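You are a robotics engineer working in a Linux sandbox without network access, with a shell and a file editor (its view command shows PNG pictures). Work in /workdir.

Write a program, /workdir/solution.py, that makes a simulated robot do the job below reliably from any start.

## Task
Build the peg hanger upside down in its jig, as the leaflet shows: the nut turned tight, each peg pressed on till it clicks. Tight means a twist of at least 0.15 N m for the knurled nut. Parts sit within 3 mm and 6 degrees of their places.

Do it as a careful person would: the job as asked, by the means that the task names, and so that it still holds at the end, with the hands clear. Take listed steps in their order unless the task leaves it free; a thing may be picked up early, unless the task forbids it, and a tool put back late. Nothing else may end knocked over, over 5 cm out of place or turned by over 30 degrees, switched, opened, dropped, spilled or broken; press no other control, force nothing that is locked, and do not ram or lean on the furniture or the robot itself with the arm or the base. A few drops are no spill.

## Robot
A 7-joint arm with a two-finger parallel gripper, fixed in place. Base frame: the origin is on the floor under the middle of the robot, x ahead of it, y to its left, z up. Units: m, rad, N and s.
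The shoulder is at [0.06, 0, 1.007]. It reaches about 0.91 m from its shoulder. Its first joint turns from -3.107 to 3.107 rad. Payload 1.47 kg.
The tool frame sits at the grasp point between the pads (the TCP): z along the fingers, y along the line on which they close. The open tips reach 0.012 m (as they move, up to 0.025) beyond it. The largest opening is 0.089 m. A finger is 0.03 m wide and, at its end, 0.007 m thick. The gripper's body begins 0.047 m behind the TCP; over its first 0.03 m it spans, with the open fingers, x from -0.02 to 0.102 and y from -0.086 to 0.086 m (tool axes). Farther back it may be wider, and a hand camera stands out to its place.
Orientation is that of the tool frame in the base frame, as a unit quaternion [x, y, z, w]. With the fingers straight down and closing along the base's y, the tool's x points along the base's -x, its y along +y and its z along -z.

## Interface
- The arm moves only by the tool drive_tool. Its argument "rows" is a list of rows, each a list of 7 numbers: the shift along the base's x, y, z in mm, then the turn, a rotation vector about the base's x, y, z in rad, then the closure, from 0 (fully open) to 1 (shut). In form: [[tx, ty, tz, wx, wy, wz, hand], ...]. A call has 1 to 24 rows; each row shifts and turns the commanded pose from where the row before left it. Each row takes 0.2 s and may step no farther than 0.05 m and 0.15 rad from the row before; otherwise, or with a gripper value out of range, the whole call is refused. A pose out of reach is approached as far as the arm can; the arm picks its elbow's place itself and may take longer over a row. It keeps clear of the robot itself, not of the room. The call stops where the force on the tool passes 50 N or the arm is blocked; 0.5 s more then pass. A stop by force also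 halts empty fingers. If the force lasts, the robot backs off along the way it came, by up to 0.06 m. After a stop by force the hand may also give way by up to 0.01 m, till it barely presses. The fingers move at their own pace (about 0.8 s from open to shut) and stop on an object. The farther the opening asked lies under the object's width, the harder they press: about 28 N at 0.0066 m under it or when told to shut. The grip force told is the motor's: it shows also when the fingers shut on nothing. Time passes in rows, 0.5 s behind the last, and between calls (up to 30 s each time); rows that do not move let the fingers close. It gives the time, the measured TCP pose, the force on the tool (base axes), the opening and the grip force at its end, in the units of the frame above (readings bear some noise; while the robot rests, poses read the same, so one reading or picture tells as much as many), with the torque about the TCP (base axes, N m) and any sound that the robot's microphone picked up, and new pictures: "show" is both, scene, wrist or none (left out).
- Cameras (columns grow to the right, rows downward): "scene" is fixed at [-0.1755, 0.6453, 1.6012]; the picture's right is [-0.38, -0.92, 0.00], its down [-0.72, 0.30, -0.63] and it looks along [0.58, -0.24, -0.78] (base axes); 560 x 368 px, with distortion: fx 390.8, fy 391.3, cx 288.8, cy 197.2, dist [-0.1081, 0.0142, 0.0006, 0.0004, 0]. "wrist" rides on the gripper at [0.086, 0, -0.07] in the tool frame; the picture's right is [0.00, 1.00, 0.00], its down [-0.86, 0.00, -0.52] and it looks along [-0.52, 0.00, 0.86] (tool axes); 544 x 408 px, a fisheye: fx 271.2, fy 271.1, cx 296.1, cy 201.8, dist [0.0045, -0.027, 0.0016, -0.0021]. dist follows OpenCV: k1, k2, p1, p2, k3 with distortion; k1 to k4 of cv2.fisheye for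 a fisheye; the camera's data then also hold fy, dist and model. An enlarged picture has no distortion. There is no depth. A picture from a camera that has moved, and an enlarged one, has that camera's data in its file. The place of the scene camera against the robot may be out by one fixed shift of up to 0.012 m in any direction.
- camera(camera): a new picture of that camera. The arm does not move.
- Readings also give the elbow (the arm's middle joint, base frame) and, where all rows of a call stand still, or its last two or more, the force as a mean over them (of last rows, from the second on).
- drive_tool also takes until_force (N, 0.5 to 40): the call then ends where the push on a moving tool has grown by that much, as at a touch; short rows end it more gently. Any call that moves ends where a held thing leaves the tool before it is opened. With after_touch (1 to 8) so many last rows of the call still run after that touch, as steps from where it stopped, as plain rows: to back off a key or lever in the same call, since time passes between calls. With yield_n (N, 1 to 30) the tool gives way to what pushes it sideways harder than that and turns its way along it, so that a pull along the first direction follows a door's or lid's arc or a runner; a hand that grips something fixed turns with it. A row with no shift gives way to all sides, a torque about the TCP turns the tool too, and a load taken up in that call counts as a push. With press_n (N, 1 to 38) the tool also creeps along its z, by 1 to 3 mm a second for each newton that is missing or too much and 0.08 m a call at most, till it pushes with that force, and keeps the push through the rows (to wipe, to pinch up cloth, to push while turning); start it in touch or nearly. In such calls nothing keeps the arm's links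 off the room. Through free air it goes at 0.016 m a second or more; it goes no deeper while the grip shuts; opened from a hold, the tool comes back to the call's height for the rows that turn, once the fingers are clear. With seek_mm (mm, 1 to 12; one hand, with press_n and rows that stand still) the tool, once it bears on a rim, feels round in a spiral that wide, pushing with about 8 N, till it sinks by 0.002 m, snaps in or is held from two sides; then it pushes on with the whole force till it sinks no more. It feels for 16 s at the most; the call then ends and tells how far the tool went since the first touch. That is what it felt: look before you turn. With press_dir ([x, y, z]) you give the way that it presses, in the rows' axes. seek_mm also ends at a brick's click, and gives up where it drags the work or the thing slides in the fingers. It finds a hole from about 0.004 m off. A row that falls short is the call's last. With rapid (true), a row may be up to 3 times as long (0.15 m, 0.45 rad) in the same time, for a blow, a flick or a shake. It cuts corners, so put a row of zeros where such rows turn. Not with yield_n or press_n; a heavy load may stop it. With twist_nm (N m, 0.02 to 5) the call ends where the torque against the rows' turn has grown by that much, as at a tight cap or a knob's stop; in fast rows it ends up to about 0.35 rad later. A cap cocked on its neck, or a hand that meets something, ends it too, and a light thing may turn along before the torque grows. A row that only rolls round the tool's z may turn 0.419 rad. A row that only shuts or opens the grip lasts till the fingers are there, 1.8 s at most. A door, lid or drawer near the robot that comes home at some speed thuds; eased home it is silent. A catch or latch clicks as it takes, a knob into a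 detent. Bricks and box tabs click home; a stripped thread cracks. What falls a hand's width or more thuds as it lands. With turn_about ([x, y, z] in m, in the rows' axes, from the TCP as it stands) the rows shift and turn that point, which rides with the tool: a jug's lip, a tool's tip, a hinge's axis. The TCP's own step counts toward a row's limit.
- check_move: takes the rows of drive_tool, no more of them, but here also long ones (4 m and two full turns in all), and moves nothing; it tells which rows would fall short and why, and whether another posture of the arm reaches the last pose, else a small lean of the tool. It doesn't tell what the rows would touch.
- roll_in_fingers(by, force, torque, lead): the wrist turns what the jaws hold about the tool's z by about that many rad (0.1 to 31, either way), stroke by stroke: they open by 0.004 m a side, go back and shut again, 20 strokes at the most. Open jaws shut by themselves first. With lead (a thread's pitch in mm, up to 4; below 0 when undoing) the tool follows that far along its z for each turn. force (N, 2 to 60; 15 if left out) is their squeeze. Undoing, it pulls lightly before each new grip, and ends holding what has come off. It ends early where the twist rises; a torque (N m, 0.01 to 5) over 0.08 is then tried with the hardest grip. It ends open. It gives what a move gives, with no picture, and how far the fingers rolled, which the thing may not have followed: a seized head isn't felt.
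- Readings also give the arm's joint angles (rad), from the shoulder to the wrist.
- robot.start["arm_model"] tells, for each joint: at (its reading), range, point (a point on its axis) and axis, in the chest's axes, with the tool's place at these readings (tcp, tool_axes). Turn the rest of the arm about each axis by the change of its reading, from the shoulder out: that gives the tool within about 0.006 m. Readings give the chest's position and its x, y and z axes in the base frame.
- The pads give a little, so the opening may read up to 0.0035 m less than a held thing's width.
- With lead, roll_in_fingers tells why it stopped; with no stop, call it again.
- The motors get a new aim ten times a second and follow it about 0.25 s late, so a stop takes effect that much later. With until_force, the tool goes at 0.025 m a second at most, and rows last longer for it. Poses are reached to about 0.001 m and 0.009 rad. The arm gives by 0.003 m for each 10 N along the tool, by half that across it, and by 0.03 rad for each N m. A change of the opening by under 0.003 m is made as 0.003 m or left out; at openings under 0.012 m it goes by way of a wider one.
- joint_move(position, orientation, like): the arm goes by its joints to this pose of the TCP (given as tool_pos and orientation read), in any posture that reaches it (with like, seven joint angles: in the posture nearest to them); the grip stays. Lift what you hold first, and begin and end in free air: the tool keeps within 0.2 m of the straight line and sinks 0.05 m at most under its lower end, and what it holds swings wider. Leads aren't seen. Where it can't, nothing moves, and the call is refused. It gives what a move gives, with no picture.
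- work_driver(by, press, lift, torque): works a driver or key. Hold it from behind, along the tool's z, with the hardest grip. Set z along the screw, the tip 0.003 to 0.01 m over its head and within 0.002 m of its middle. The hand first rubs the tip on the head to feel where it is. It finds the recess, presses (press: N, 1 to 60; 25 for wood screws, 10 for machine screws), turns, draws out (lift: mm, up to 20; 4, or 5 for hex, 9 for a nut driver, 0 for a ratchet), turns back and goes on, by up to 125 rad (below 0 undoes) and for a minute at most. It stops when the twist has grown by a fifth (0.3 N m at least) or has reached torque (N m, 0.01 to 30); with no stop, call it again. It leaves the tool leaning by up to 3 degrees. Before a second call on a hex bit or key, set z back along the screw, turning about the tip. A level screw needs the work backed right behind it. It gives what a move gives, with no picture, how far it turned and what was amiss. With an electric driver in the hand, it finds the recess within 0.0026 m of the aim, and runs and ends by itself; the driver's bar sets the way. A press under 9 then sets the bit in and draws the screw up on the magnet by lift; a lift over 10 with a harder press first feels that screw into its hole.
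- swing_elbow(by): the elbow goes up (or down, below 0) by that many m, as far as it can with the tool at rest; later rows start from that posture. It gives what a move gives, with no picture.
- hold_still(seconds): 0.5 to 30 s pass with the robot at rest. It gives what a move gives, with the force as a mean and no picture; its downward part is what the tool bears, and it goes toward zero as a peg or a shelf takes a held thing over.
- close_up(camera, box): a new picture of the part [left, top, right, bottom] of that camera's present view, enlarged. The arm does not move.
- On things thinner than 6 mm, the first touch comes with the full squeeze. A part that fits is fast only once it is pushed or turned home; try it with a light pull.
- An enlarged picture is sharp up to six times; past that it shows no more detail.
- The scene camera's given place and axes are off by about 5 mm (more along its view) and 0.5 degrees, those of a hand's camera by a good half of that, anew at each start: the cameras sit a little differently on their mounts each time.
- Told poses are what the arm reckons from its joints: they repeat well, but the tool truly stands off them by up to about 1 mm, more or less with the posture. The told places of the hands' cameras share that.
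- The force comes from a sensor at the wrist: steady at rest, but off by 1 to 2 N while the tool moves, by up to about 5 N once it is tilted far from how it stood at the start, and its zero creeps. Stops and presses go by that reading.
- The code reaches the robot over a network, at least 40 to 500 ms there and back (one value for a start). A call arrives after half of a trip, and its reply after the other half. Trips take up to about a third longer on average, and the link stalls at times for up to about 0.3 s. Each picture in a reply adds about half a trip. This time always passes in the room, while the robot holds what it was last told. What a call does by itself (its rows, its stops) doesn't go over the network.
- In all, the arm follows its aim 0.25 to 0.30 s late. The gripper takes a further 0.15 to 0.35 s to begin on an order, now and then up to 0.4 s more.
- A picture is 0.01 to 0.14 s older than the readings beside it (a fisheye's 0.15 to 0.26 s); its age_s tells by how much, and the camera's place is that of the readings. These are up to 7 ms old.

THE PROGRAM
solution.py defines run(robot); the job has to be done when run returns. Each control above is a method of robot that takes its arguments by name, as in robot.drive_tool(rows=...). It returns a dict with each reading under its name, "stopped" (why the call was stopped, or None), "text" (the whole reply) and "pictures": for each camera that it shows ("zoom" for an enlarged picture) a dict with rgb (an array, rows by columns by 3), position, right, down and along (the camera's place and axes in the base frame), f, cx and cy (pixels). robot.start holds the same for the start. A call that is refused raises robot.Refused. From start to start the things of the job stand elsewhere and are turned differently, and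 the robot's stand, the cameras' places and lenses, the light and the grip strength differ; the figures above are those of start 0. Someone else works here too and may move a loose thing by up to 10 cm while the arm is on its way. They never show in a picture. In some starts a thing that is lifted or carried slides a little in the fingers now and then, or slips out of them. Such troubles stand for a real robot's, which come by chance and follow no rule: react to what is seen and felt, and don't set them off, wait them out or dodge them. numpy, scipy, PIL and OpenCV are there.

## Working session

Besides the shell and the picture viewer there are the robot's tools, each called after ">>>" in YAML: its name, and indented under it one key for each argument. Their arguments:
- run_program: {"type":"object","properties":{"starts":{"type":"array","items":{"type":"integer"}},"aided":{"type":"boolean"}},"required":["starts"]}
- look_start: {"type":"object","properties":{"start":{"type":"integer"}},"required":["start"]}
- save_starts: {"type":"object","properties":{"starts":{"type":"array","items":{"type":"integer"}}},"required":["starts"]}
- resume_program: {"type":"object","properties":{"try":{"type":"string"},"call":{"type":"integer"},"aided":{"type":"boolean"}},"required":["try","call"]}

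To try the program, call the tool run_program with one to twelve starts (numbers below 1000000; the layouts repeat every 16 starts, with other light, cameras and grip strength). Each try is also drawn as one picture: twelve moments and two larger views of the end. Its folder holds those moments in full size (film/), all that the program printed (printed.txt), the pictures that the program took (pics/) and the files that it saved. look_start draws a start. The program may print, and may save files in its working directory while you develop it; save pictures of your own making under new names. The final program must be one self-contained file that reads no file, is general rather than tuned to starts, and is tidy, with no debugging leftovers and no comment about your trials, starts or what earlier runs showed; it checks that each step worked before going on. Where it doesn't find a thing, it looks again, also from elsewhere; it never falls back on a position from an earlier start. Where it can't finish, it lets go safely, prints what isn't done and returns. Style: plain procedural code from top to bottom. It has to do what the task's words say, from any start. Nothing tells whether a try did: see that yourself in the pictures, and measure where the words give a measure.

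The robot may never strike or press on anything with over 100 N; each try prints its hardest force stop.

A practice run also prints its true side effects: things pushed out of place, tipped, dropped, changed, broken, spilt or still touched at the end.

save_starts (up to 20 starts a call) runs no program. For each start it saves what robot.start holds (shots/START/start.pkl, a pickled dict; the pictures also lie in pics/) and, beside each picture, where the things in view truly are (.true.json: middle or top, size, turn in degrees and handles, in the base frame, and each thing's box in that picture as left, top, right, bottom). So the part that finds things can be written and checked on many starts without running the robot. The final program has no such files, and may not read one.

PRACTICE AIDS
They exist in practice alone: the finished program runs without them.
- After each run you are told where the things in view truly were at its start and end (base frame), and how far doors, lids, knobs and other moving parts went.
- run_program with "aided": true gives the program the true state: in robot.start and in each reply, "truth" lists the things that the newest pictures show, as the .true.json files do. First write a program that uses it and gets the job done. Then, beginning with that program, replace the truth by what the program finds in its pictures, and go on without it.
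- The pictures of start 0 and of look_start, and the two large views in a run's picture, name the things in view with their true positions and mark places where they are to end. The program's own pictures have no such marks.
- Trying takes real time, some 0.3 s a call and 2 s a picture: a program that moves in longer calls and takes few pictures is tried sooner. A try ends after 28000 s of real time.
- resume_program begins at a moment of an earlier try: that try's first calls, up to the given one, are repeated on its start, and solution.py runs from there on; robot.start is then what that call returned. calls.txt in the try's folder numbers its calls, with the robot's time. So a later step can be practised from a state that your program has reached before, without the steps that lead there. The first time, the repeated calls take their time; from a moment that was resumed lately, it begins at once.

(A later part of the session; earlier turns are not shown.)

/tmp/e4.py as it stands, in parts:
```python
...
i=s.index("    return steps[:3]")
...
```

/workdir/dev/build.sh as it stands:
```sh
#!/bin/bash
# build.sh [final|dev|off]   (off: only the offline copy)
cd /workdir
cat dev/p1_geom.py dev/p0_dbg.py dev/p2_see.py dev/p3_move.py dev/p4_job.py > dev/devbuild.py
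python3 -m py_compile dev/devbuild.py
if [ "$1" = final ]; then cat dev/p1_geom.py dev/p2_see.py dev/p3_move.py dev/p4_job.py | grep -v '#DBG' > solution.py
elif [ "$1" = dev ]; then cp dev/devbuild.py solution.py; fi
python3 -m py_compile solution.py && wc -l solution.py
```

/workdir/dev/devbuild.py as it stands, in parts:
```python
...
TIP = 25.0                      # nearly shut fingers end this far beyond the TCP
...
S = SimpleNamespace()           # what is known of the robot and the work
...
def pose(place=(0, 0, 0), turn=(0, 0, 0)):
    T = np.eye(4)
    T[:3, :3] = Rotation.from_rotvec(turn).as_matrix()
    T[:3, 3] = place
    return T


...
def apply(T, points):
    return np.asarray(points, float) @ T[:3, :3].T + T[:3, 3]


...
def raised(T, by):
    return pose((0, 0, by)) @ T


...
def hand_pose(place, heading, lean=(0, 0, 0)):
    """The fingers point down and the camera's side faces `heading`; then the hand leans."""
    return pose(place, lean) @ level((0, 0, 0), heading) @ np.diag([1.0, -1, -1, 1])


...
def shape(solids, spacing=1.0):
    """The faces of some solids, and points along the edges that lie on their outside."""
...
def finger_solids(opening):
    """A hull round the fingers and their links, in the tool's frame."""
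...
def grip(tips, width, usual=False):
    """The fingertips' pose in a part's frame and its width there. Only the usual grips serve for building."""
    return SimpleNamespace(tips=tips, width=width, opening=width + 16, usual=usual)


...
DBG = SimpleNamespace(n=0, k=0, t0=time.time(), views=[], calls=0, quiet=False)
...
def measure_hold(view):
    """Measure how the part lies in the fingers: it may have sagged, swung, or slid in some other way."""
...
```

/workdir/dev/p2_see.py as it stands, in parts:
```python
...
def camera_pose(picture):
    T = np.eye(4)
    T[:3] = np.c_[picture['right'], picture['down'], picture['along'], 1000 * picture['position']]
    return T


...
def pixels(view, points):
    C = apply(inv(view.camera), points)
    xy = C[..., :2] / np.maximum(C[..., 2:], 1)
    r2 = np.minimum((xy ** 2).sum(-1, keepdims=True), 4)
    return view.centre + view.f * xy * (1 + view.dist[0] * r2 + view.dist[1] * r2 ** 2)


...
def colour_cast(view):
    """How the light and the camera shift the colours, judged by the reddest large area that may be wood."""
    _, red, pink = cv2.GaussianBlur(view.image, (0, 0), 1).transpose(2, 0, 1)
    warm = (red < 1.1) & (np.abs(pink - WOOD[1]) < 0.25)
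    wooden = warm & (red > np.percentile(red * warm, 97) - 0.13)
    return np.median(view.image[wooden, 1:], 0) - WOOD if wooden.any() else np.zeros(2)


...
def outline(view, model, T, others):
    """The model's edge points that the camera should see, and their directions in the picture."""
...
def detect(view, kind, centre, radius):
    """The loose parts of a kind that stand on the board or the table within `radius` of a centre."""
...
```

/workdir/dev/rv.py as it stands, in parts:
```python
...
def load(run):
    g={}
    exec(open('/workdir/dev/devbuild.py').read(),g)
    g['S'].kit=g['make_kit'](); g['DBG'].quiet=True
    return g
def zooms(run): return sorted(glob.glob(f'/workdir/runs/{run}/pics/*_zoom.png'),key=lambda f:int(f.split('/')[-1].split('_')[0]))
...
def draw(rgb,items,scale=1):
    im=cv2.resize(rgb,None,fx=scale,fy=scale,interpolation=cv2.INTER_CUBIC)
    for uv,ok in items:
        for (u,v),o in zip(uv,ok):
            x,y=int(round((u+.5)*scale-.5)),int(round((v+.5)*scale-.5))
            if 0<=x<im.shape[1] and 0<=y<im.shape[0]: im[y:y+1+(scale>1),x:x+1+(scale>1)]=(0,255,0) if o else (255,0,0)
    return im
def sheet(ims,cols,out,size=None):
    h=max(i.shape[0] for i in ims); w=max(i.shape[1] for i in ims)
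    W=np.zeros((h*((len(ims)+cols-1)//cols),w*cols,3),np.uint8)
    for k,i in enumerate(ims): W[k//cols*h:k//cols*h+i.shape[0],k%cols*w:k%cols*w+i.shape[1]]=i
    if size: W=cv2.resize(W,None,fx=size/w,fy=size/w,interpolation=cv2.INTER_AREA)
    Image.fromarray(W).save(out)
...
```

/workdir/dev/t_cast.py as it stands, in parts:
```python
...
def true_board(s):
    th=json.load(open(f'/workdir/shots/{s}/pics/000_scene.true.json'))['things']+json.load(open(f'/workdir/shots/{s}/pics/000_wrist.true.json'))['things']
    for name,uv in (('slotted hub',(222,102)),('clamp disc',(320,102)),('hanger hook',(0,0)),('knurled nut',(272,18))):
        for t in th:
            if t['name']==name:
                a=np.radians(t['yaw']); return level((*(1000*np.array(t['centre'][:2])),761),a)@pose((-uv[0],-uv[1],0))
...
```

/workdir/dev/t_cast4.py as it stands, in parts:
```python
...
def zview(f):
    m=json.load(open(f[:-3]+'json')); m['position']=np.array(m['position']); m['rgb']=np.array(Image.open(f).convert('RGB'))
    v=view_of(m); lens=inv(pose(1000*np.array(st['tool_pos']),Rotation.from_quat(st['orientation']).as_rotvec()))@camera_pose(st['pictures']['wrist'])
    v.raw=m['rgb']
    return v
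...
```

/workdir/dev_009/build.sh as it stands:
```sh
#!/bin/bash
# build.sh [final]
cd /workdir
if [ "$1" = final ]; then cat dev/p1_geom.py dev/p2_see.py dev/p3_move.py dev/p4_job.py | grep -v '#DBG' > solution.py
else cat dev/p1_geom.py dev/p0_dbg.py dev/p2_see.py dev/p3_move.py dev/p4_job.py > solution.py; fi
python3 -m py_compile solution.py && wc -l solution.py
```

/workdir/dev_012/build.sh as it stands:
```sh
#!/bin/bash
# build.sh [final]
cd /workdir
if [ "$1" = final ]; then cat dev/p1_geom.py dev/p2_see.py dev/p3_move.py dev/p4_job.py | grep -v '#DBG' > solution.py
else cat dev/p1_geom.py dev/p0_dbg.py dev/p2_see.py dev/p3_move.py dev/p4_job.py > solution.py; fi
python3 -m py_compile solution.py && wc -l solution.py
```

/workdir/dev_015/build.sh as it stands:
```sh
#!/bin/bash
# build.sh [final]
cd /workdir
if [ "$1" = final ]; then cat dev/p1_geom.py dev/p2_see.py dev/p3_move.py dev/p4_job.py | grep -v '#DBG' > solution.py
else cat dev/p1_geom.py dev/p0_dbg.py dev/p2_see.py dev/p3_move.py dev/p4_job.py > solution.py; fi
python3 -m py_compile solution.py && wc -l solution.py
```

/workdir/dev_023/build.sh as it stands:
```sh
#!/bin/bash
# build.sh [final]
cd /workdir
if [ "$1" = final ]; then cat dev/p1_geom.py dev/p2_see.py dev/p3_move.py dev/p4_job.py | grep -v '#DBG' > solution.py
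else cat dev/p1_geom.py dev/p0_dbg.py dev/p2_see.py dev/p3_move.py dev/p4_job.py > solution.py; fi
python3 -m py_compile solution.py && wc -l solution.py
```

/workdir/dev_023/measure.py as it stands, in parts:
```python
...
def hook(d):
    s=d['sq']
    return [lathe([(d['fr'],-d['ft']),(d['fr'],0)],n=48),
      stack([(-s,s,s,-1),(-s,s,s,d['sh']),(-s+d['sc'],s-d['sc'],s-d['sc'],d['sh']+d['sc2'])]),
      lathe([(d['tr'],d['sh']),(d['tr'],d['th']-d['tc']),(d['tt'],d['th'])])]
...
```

```bash
cd /workdir/dev; cat > t_cast5.py <<'E'
import t_cast4
from t_cast4 import *
for s in [87]:
    st=t_cast4.st=pickle.load(open(f'/workdir/shots/{s}/start.pkl','rb')); S.board=true_board(s); S.hook=raised(S.board,58)
    S.built=[('hook',S.hook),('ring',S.hook)]; S.loose=[]
    Z=zooms(f'023_start{s}'); S.cast=colour_cast(zview(Z[0]))
    v=zview(Z[6]); v.fingers=(shape(finger_solids(89),50),pose((0,0,5000)))
    ray=v.camera[:3,:3]@np.r_[(np.array(v.image.shape[1::-1])/2-v.centre)/v.f,1]; c=v.camera[:3,3]+ray*(761-v.camera[2,3])/ray[2]
    DBG.quiet=2; print(s); detect(v,'nut',c,170)
    for d in ((0,0,0),(1,0,0),(0,1,0),(1,1,0),(.5,.5,0)): detect(v,'nut',apply(S.board,(272,18,0))+d,30)
E
python3 t_cast5.py; cd ..; python3 - <<'E'
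import cv2,numpy as np
ims=[cv2.imread(f'runs/023_start83/pics/{n}_zoom.png') for n in (154,158,163,171)]
h=min(i.shape[0] for i in ims)
cv2.imwrite('pics/a.png',np.hstack([cv2.resize(i,(450,450)) for i in ims]))
E
sed -n 150,166p runs/023_start83/calls.txt
```

```text
87
      cand nut [549.33 197.26 773.05] 16.06 0.49 1.0
      cand nut [547.91 197.67 772.99] -2.17 0.83 1.0
      cand nut [548.59 197.54 773.02] 18.4 0.57 1.0
      cand nut [547.84 197.66 772.99] 24.04 0.84 1.0
      cand nut [548.2 197.7 773. ] 20.48 0.66 1.0
      cand nut [548.62 197.59 773.02] -4.22 0.56 1.0
150 295.5 s drive_tool
151 297.0 s drive_tool
152 297.1 s close_up
153 300.4 s drive_tool
154 300.5 s close_up
155 302.3 s drive_tool
156 304.0 s drive_tool
157 305.5 s drive_tool
158 308.6 s drive_tool
159 308.7 s close_up
160 310.2 s drive_tool
161 313.1 s drive_tool
162 314.6 s drive_tool
163 314.8 s close_up
164 316.2 s drive_tool
165 318.8 s drive_tool
166 385.7 s roll_in_fingers
```

View /workdir/pics/a.png

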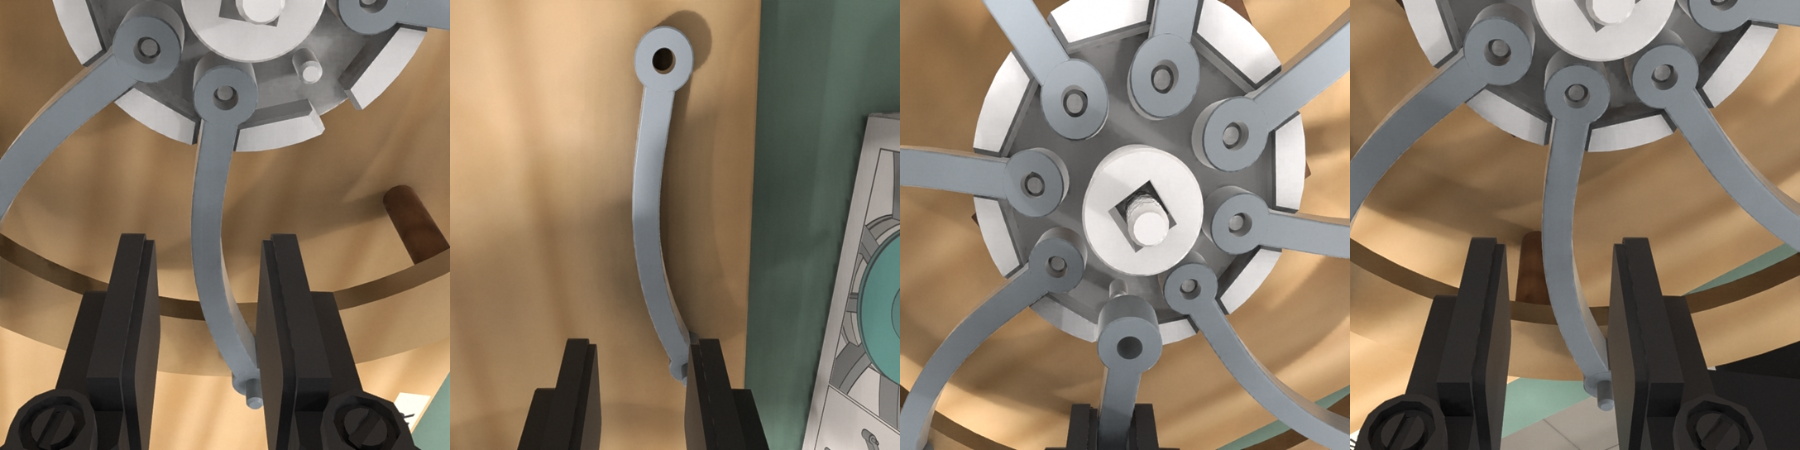

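```bash
cd /workdir; python3 - <<'E'
import cv2,numpy as np,sys
sys.path.insert(0,'dev')
from rv import zooms
calls=[int(l.split()[0]) for l in open('runs/023_start83/calls.txt') if 'close_up' in l]
Z=dict(zip(calls,zooms('023_start83')))
ims=[cv2.imread(Z[n]) for n in (154,159,163)]
cv2.imwrite('pics/a.png',np.hstack([cv2.resize(i,(540,540)) for i in ims]))
E
grep -h "nut touch" runs/01[28]_*/log.txt | head -30
```

```text
[ 296.3|v40]    nut touch [ 0.09 -0.48 -1.87  0.04  0.03 67.31] [-0.2 -0.6  0.8] True
[ 302.8|v40]    nut touch [-0.07 -0.   -1.93 -0.09  0.15 22.77] [-0.7 -0.1  0.3] True
[ 300.5|v40]    nut touch [-0.32 -0.27 -1.29  0.07  0.21 44.89] [-0.5 -0.5  0.5] True
[ 282.4|v40]    nut touch [-0.07  0.25 -2.03  0.05  0.28 67.57] [0.3 0.  0.8] True
[ 291.4|v40]    nut touch [-0.41  0.02 -2.21  0.05  0.2  45.19] [-0.6 -0.1  0.7] True
[ 292.2|v40]    nut touch [-0.41  0.73 -2.25  0.05 -0.1  45.1 ] [ 0.2 -0.3  0.2] True
[ 363.9|v40]    nut touch [-0.28  0.04 -1.89  0.45 -0.94 46.4 ] [-0.2  0.1  0.2] True
[ 348.2|v40]    nut touch [-0.63 -0.13 -2.38 -0.28  0.18 45.33] [ 0.4 -1.6  0.7] True
[ 327.4|v40]    nut touch [-0.31 -0.44 -2.47 -0.24  0.26 67.64] [-1.1 -0.9 -0.3] True
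[ 318.6|v40]    nut touch [-0.63  0.34 -1.34  0.14  0.18 67.51] [-1.1  0.2  0. ] True
[ 344.5|v40]    nut touch [-0.59 -0.37 -1.6  -0.05 -0.09 67.99] [ 0.  -0.4  0.2] True
[ 309.1|v40]    nut touch [-0.01 -0.64 -2.01  0.06 -0.06 44.84] [-0.6 -0.1  0.1] True
[ 289.8|v40]    nut touch [-0.14 -0.43 -1.9  -0.09  0.08 45.1 ] [0.2 0.1 0.3] True
[ 384.7|v40]    nut touch [-0.13 -0.57 -2.17 -0.11 -0.05 67.74] [ 0.  -0.5  0.4] True
[ 336.4|v42]    nut touch [-0.32 -0.46 -1.51 -0.08  0.18 45.17] [0.1 0.4 0.4] True
[ 378.9|v42]    nut touch [-0.7  -0.46 -2.11 -0.18 -0.08 67.79] [-0.9 -0.3  0.5] True
[ 295.4|v40]    nut touch [-0.4  -0.24 -2.3   0.03 -0.05 67.41] [-0.4 -0.6  0.2] True
[ 347.4|v40]    nut touch [ 0.15  0.12 -1.54 -0.12  0.3  45.35] [ 0.4 -0.2  0.3] True
[ 315.1|v40]    nut touch [-0.25 -0.7  -1.68 -0.19  0.26 67.23] [-0.3 -0.9  0.2] True
[ 343.2|v40]    nut touch [-0.06 -0.36 -1.69  0.14  0.04 44.98] [-0.7 -1.2  0.4] True
[ 289.0|v40]    nut touch [ 0.25 -0.15 -0.68 -0.47 -0.08 67.18] [-0.3 -0.5  0.8] True
```

View /workdir/pics/a.png

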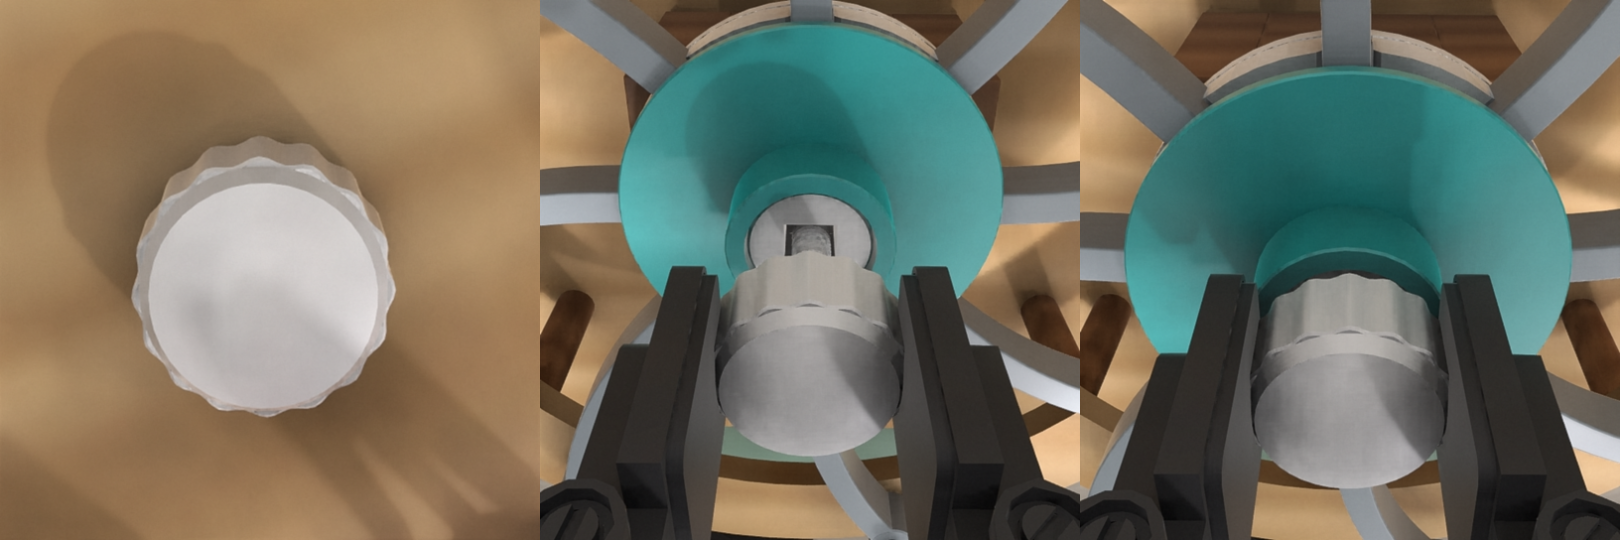

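```bash
cd /workdir/dev; cat > t_nut83.py <<'E'
import t_cast4
from t_cast4 import *
calls=[int(l.split()[0]) for l in open('../runs/023_start83/calls.txt') if 'close_up' in l]
Z=dict(zip(calls,zooms('023_start83')))
st=t_cast4.st=pickle.load(open(f'/workdir/shots/83/start.pkl','rb')); S.board=true_board(83); S.hook=raised(S.board,58)
lens=inv(pose(1000*np.array(st['tool_pos']),Rotation.from_quat(st['orientation']).as_rotvec()))@camera_pose(st['pictures']['wrist'])
print(lens.round(2))
ims=[]
for n in (159,163):
    v=zview(Z[n]); C=v.camera
    d=C[:3,3]-S.hook[:3,3]; heading=np.arctan2(d[1],d[0])
    tool=hand_pose((0,0,0),heading); tool[:3,3]=C[:3,3]-tool[:3,:3]@lens[:3,3]
    v.tool=tool; v.fingers=(shape(finger_solids(31),50),tool)
    print(n,'tool over hook',(tool-S.hook)[:3,3])
    S.kind='nut'; S.grip=S.kit['nut'].grips[0]; S.opening=31
    S.held=pose((0,0,TIP))@inv(S.grip.tips); h0=S.held
    DBG.quiet=2
    try: measure_hold(v)
    except Setback as e: print(e)
    print('held',S.held[:3,3],h0[:3,3])
    p,w=outline(v,S.kit['nut'],tool@S.held,()); ims.append(draw(v.raw,[(pixels(v,apply(tool@S.held,p)),np.ones(len(p),bool))],1))
sheet(ims,2,'/workdir/pics/a.png')
E
python3 t_nut83.py; grep -h -B6 "nut touch" ../runs/01[28]_*/log.txt | grep hold
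```

```text
[[  0.    -0.86  -0.52  86.5 ]
 [  1.     0.     0.    -0.26]
 [  0.    -0.52   0.86 -69.  ]
 [  0.     0.     0.     1.  ]]
159 tool over hook [ 1.14  0.79 87.  ]
   hold 0.34 [ 0.82 -0.03  2.54 -0.02 -2.61 -0.51] slid 0.76 [ 5.37  0.06 -1.44 -0.03  0.02  0.11] opening 31
held [ 5.37  0.07 26.06] [ 0.   0.  27.5]
163 tool over hook [ 0.79  0.43 89.2 ]
   hold 0.48 [ 0.46 -0.26 -1.32 -0.04 -3.4  -0.47] slid 0.8 [ 5.45  0.29 -5.76  0.05 -0.08 -0.26] opening 31
held [ 5.44  0.28 21.74] [ 0.   0.  27.5]
[ 292.5|v40]    hold 0.85 [ 0.09 -0.68  0.24 -0.17 -0.13  0.16] slid 0.84 [ 0.13 -0.68  0.2  -0.17 -0.11  0.26] opening 30.4
[ 298.0|v40]    hold 0.76 [-0.32 -0.62  0.23 -0.06 -0.27 -0.09] slid 0.78 [-0.6  -0.62  0.52 -0.09 -0.51  0.25] opening 32.0
[ 296.9|v40]    hold 0.81 [-0.04  0.32 -0.43  0.11  0.04 -0.66] slid 0.82 [-0.05  0.33 -0.42  0.09  0.05 -1.1 ] opening 30.4
[ 278.5|v40]    hold 0.84 [-0.08  0.08  0.11 -0.01 -0.39 -0.26] slid 0.84 [-0.14  0.08  0.16 -0.03 -0.46 -0.42] opening 30.2
[ 287.8|v40]    hold 0.73 [-0.26  0.04  0.6   0.08 -0.21 -0.08] slid 0.73 [-0.43  0.05  0.78  0.07 -0.37 -0.16] opening 30.4
[ 288.9|v40]    hold 0.74 [ 0.17 -0.75  0.56  0.04 -0.77  0.11] slid 0.69 [ 0.61 -0.69  0.13  0.05 -0.51  1.06] opening 30.3
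[ 358.0|v40]    hold 0.81 [-0.2   0.45  0.45  0.16  0.05 -0.93] slid 0.82 [-0.35  0.49  0.61  0.13 -0.07 -1.57] opening 32.0
[ 343.4|v40]    hold 0.74 [ 0.42 -0.56  0.83 -0.22 -0.11 -0.04] slid 0.75 [ 0.62 -0.55  0.62 -0.24  0.01  0.09] opening 30.5
[ 323.4|v40]    hold 0.78 [-0.12  0.03  0.65 -0.06 -0.21 -0.1 ] slid 0.78 [-0.2   0.03  0.73 -0.07 -0.29 -0.12] opening 30.4
[ 312.8|v40]    hold 0.83 [ 0.16 -0.13 -0.38  0.02 -0.32 -0.13] slid 0.83 [ 0.24 -0.13 -0.45  0.01 -0.28 -0.21] opening 30.4
[ 337.8|v40]    hold 0.75 [-0.47  0.88 -0.14  0.12  0.3  -0.71] slid 0.71 [-0.89  0.93  0.29 -0.01  0.02 -1.11] opening 30.4
[ 305.1|v40]    hold 0.76 [-0.22  0.31  0.19 -0.03 -0.03 -0.41] slid 0.76 [-0.35  0.32  0.33 -0.07 -0.13 -0.64] opening 30.4
[ 285.9|v40]    hold 0.72 [-0.22  0.34 -0.15 -0.05 -0.19 -0.19] slid 0.73 [-0.37  0.35 -0.01 -0.05 -0.32 -0.47] opening 30.4
[ 376.6|v40]    hold 0.79 [-0.13  0.67  0.38 -0.    0.   -0.35] slid 0.79 [-0.24  0.68  0.5  -0.04 -0.09 -0.66] opening 30.3
[ 332.3|v42]    hold 0.84 [-0.38  0.8   0.01  0.05  0.3  -0.41] slid 0.8 [-0.7   0.84  0.35 -0.    0.08 -0.67] opening 30.4
[ 374.0|v42]    hold 0.77 [0.01 0.19 0.56 0.07 0.06 0.19] slid 0.77 [0.01 0.18 0.57 0.09 0.06 0.31] opening 30.5
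[ 291.6|v40]    hold 0.82 [-0.21 -0.3   0.62  0.02  0.05  0.21] slid 0.83 [-0.33 -0.3   0.73  0.02 -0.04  0.33] opening 30.4
[ 342.9|v40]    hold 0.79 [-0.08  0.22 -0.25  0.12  0.05 -0.08] slid 0.79 [-0.11  0.22 -0.21  0.13  0.02 -0.11] opening 30.4
[ 311.1|v40]    hold 0.8 [-0.22 -0.16  0.06 -0.11  0.01 -0.17] slid 0.81 [-0.34 -0.15  0.17 -0.1  -0.08 -0.35] opening 30.4
[ 338.7|v40]    hold 0.78 [-0.12 -0.05  0.07 -0.01 -0.05 -0.09] slid 0.79 [-0.18 -0.05  0.13 -0.02 -0.11 -0.2 ] opening 30.4
[ 284.0|v40]    hold 0.78 [-0.61  0.3  -0.54  0.14  0.91 -0.17] slid 0.8 [-1.22  0.37  0.11  0.05  0.57  0.1 ] opening 30.4
```

```bash
cd /workdir; for r in 009_start6 010_start17 010_start19 011_start33 012_start57 012_start63 018_start70 013_start101 013_start105; do echo "== $r"; f=runs/$r/log.txt; [ -f $f ] && grep -B4 -A7 "slipped out" $f | grep -v " cand " | cut -c1-230; done 2>/dev/null | head -120
```

```text
== 009_start6
[ 531.7|v48]    grip peg room 21.11 lean 0.0
[ 537.1|v48]    gripped 12.0 27.6 [-0.3  0.2  0.2]
[ 537.1|v48]    held [-0. -0. -1.] 0.0
[ 539.3|v48]   REPLY ['ft_force: [-0.2, 0.1, -0.3]', 'torque: [-0.01, -0.03, -0.01]', 'grip_width: 0.0', 'grasp_force: 20.8', 'heard: thud', 'stopped in row 8: the held thing left the tool; the commanded pose is now the measured o
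[ 539.3|v48] !! peg a part slipped out of the fingers
[ 539.3|v48] == peg 0
[ 539.3|v48]    grip peg room 21.32 lean 0.0
[ 541.0|v49]    close look 0.97 [ -0.69   0.4    0.78  -0.02   0.15 177.74]
[ 541.0|v49]    grip peg room 20.44 lean 0.0
[ 546.1|v49]    gripped 12.0 27.8 [-0.2  0.3  0. ]
[ 546.1|v49]    held [-0. -0. -1.] -0.0
[ 549.7|v50]    hold firm 1.0 [ 0.46 -0.19 -1.23 -0.33  0.2  -0.66] slid 0.99 [ 0.09 -0.19 -1.84 -0.35  0.39 -0.67] opening 12.0
== 010_start17
[ 746.3|v64]    close look 0.98 0.88 [ 2.06  0.62 -0.17  0.03 -0.03 -1.83]
[ 746.3|v64]    grip peg room 143.33 lean 0.0
[ 752.3|v64]    gripped 11.9 27.6 [ 0.3 -0.1  0.3]
[ 754.8|v64]   REPLY ['ft_force: [0.1, 0.1, 0.0]', 'torque: [0.0, 0.02, 0.0]', 'grip_width: 0.0', 'grasp_force: 20.6', 'heard: thud', 'stopped in row 9: the held thing left the tool; the commanded pose is now the measured one']
[ 754.8|v64] !! peg 8 the peg slipped out of the fingers
[ 754.8|v64] == peg 8 1
== 010_start19
[ 598.9|v57]    close look 1.0 0.88 [  0.47   0.33  -0.03   0.     0.04 179.56]
[ 598.9|v57]    grip peg room 21.09 lean 0.0
[ 604.9|v57]    gripped 12.0 27.8 [-0.7 -0.2  0.3]
[ 607.9|v57]   REPLY ['ft_force: [-0.5, 0.0, 0.2]', 'torque: [0.0, -0.07, 0.02]', 'grip_width: 0.0', 'grasp_force: 20.4', 'heard: thud', 'stopped in row 13: the held thing left the tool; the commanded pose is now the measured one'
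[ 607.9|v57] !! peg 6 the peg slipped out of the fingers
[ 607.9|v57] == peg 6 1
[ 611.3|v58] survey peg 2 [(535.0, 173.0, 6), (617.0, 105.0, 131)]
== 011_start33
[  61.0|v9]   LOW ELBOW [0.315, 0.0949, 1.128] [0.372, 0.977, -0.079, 1.042, 0.072, 1.126, -0.88]
[  63.0|v9]   LOW ELBOW [0.315, 0.0949, 1.128] [0.372, 0.977, -0.079, 1.042, 0.072, 1.126, -0.88]
[  63.0|v9]    gripped 25.5 27.7 [ 0.  -0.1 -0.1]
[  64.9|v9]   REPLY ['ft_force: [0.0, -0.2, -0.2]', 'torque: [0.04, 0.0, 0.01]', 'grip_width: 0.0', 'grasp_force: 23.0', 'stopped in row 5: the held thing left the tool; the commanded pose is now the measured one']
[  64.9|v9] !! hub the hub slipped out of the fingers
[  64.9|v9] == hub 1
[  69.9|v10] survey hub 1 [(705.0, 218.0, 45)]
[  69.9|v10] survey nut 1 [(690.0, 128.0, -2)]
== 012_start57
[ 620.5|v60]    close look peg 0.79 0.75 [-0.97  1.26  0.04 -0.01 -0.03  2.52]
[ 620.5|v60]    grip peg room 21.03 lean 0.0
[ 626.4|v60]    gripped 11.8 27.9 [ 0.5 -0.8 -0.5]
[ 628.5|v60]   REPLY ['heard: thud', 'stopped in row 8: the held thing left the tool; the commanded pose is now the measured one'] [0.6, -0.6, -0.4]
[ 628.5|v60] !! peg 8 the peg slipped out of the fingers
[ 628.5|v60] == peg 8 1
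[ 635.7|v61] survey [('peg', 491.0, 150.0, 142)]
== 012_start63
[ 318.8|v34]    close look arm 0.94 0.86 [ 0.51 -0.3  -0.03  0.01 -0.02 -0.03]
[ 318.8|v34]    grip arm room 13.39 lean 0.0
[ 325.4|v34]    gripped 9.2 28.4 [-0.2  0.1 -0.3]
[ 328.9|v34]   REPLY ['heard: thud', 'stopped in row 12: the held thing left the tool; the commanded pose is now the measured one'] [-0.5, -0.4, -0.4]
[ 328.9|v34] !! arm 8 the arm slipped out of the fingers
[ 328.9|v34] == arm 8 1
[ 335.1|v35] survey []
== 018_start70
[  63.0|v9]    close look hub 0.8 1.0 [-0.05  0.35 -0.13  0.01 -0.01  0.02]
[  63.0|v9]    grip hub room 9.42 lean 0.0 True 26.0 [ 0.   0.  17.5]
[  69.8|v9]    gripped 25.7 27.8 [0.2 0.  0.1]
[  71.5|v9]   REPLY ['stopped in row 5: the held thing left the tool; the commanded pose is now the measured one'] [0.1, -0.6, 0.1]
[  71.5|v9] !! hub the hub slipped out of the fingers
[  71.5|v9] == hub 1
--
[ 766.7|v62]    close look peg 1.0 0.88 [  0.21   0.44   0.02   0.03   0.05 178.25]
[ 766.7|v62]    grip peg room 22.28 lean 0.0 True 12.0 [ 0.  0. 36.]
[ 774.4|v62]    gripped 12.0 28.2 [0.6 0.1 0.2]
[ 777.1|v62]   REPLY ['heard: thud', 'stopped in row 10: the held thing left the tool; the commanded pose is now the measured one'] [0.2, 0.5, -0.1]
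[ 777.1|v62] !! peg 8 the peg slipped out of the fingers
[ 777.1|v62] == peg 8 1
[ 780.9|v63] survey [('peg', 381.0, -116.0, 109)]
[ 786.3|v64]    close look peg 1.0 0.88 [  0.59   0.57   0.02   0.03   0.04 178.56]
[ 786.3|v64]    grip peg room 28.02 lean 0.0 True 12.0 [ 0.  0. 36.]
[ 793.9|v64]    gripped 12.0 27.8 [0.3 0.2 0.5]
== 013_start101
[ 387.3|v60]    close look peg 0.99 0.88 [-0.51 -0.15 -0.   -0.06 -0.01 -2.5 ]
[ 387.3|v60]    grip peg room 21.2 lean 0.0 True 12.0 [ 0.  0. 36.]
[ 393.7|v60]    gripped 11.9 27.7 [-0.2  0.3  0.4]
[ 397.9|v60]   REPLY ['heard: thud', 'stopped in row 10: the held thing left the tool; the commanded pose is now the measured one'] [0.1, 0.1, 0.4]
[ 397.9|v60] !! drop the peg slipped out of the fingers
[ 397.9|v60] == drop 1
[ 397.9|v60] == peg 5 0
== 013_start105
[ 399.9|v66]    close look peg 1.0 0.88 [-1.19 -0.15 -0.11  0.03 -0.05 -3.61]
[ 399.9|v66]    grip peg room 20.62 lean 0.0 True 12.0 [ 0.  0. 36.]
[ 405.8|v66]    gripped 12.0 28.3 [ 0.5  0.1 -0.2]
[ 408.4|v66]   REPLY ['heard: thud', 'stopped in row 3: the held thing left the tool; the commanded pose is now the measured one'] [1.1, -0.5, -0.3]
[ 408.4|v66] !! drop the peg slipped out of the fingers
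[ 408.4|v66] == drop 1
[ 408.4|v66] == peg 5 0
```

```bash
cd /workdir/dev; (python3 t_cast.py 0 2 > /tmp/c0 & python3 t_cast.py 1 2 > /tmp/c1; wait); cat /tmp/c0 /tmp/c1 | sort -n | awk '{e=sqrt($14*$14+$15*$15); print $0, "  xy", int(e)}' > /tmp/c; wc -l /tmp/c; sort -k19 -n -r /tmp/c | head -3; awk '{print ($16<0?-$16:$16), $0}' /tmp/c | sort -n -r | head -3;  awk '{print ($17<0?-$17:$17), $0}' /tmp/c | sort -n -r | head -3; ./build.sh dev
```

```text
127 /tmp/c
294 scene 4.84 0.68 -0.15 est 0.66 -0.14 wrist 4.84 0.48 -0.2 err -45.0 -20.0 21.0 1.7   xy 49
288 scene 5.02 0.52 -0.16 est 0.48 -0.15 wrist 5.14 0.55 -0.17 err 39.0 -30.0 46.0 -0.4   xy 49
281 scene 4.75 0.66 -0.14 est 0.61 -0.12 wrist 4.72 0.63 -0.17 err -39.0 -15.0 21.0 -0.4   xy 41
46.0 298 scene 4.85 0.55 -0.15 est 0.5 -0.12 wrist 4.88 0.53 -0.16 err -38.0 -15.0 46.0 -0.4   xy 40
46.0 288 scene 5.02 0.52 -0.16 est 0.48 -0.15 wrist 5.14 0.55 -0.17 err 39.0 -30.0 46.0 -0.4   xy 49
46.0 285 scene 4.71 0.48 -0.15 est 0.45 -0.14 wrist 4.82 0.53 -0.13 err 11.0 -16.0 46.0 -0.4   xy 19
1.7 86 scene 4.65 0.57 -0.15 est 0.55 -0.15 wrist 4.82 0.57 -0.14 err -5.0 0.0 -4.0 1.7   xy 5
1.7 85 scene 4.76 0.58 -0.17 est 0.57 -0.16 wrist 4.78 0.51 -0.16 err -5.0 -20.0 21.0 1.7   xy 20
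1.7 296 scene 4.9 0.62 -0.17 est 0.6 -0.17 wrist 4.79 0.62 -0.17 err -25.0 0.0 21.0 1.7   xy 25
1580 solution.py
```

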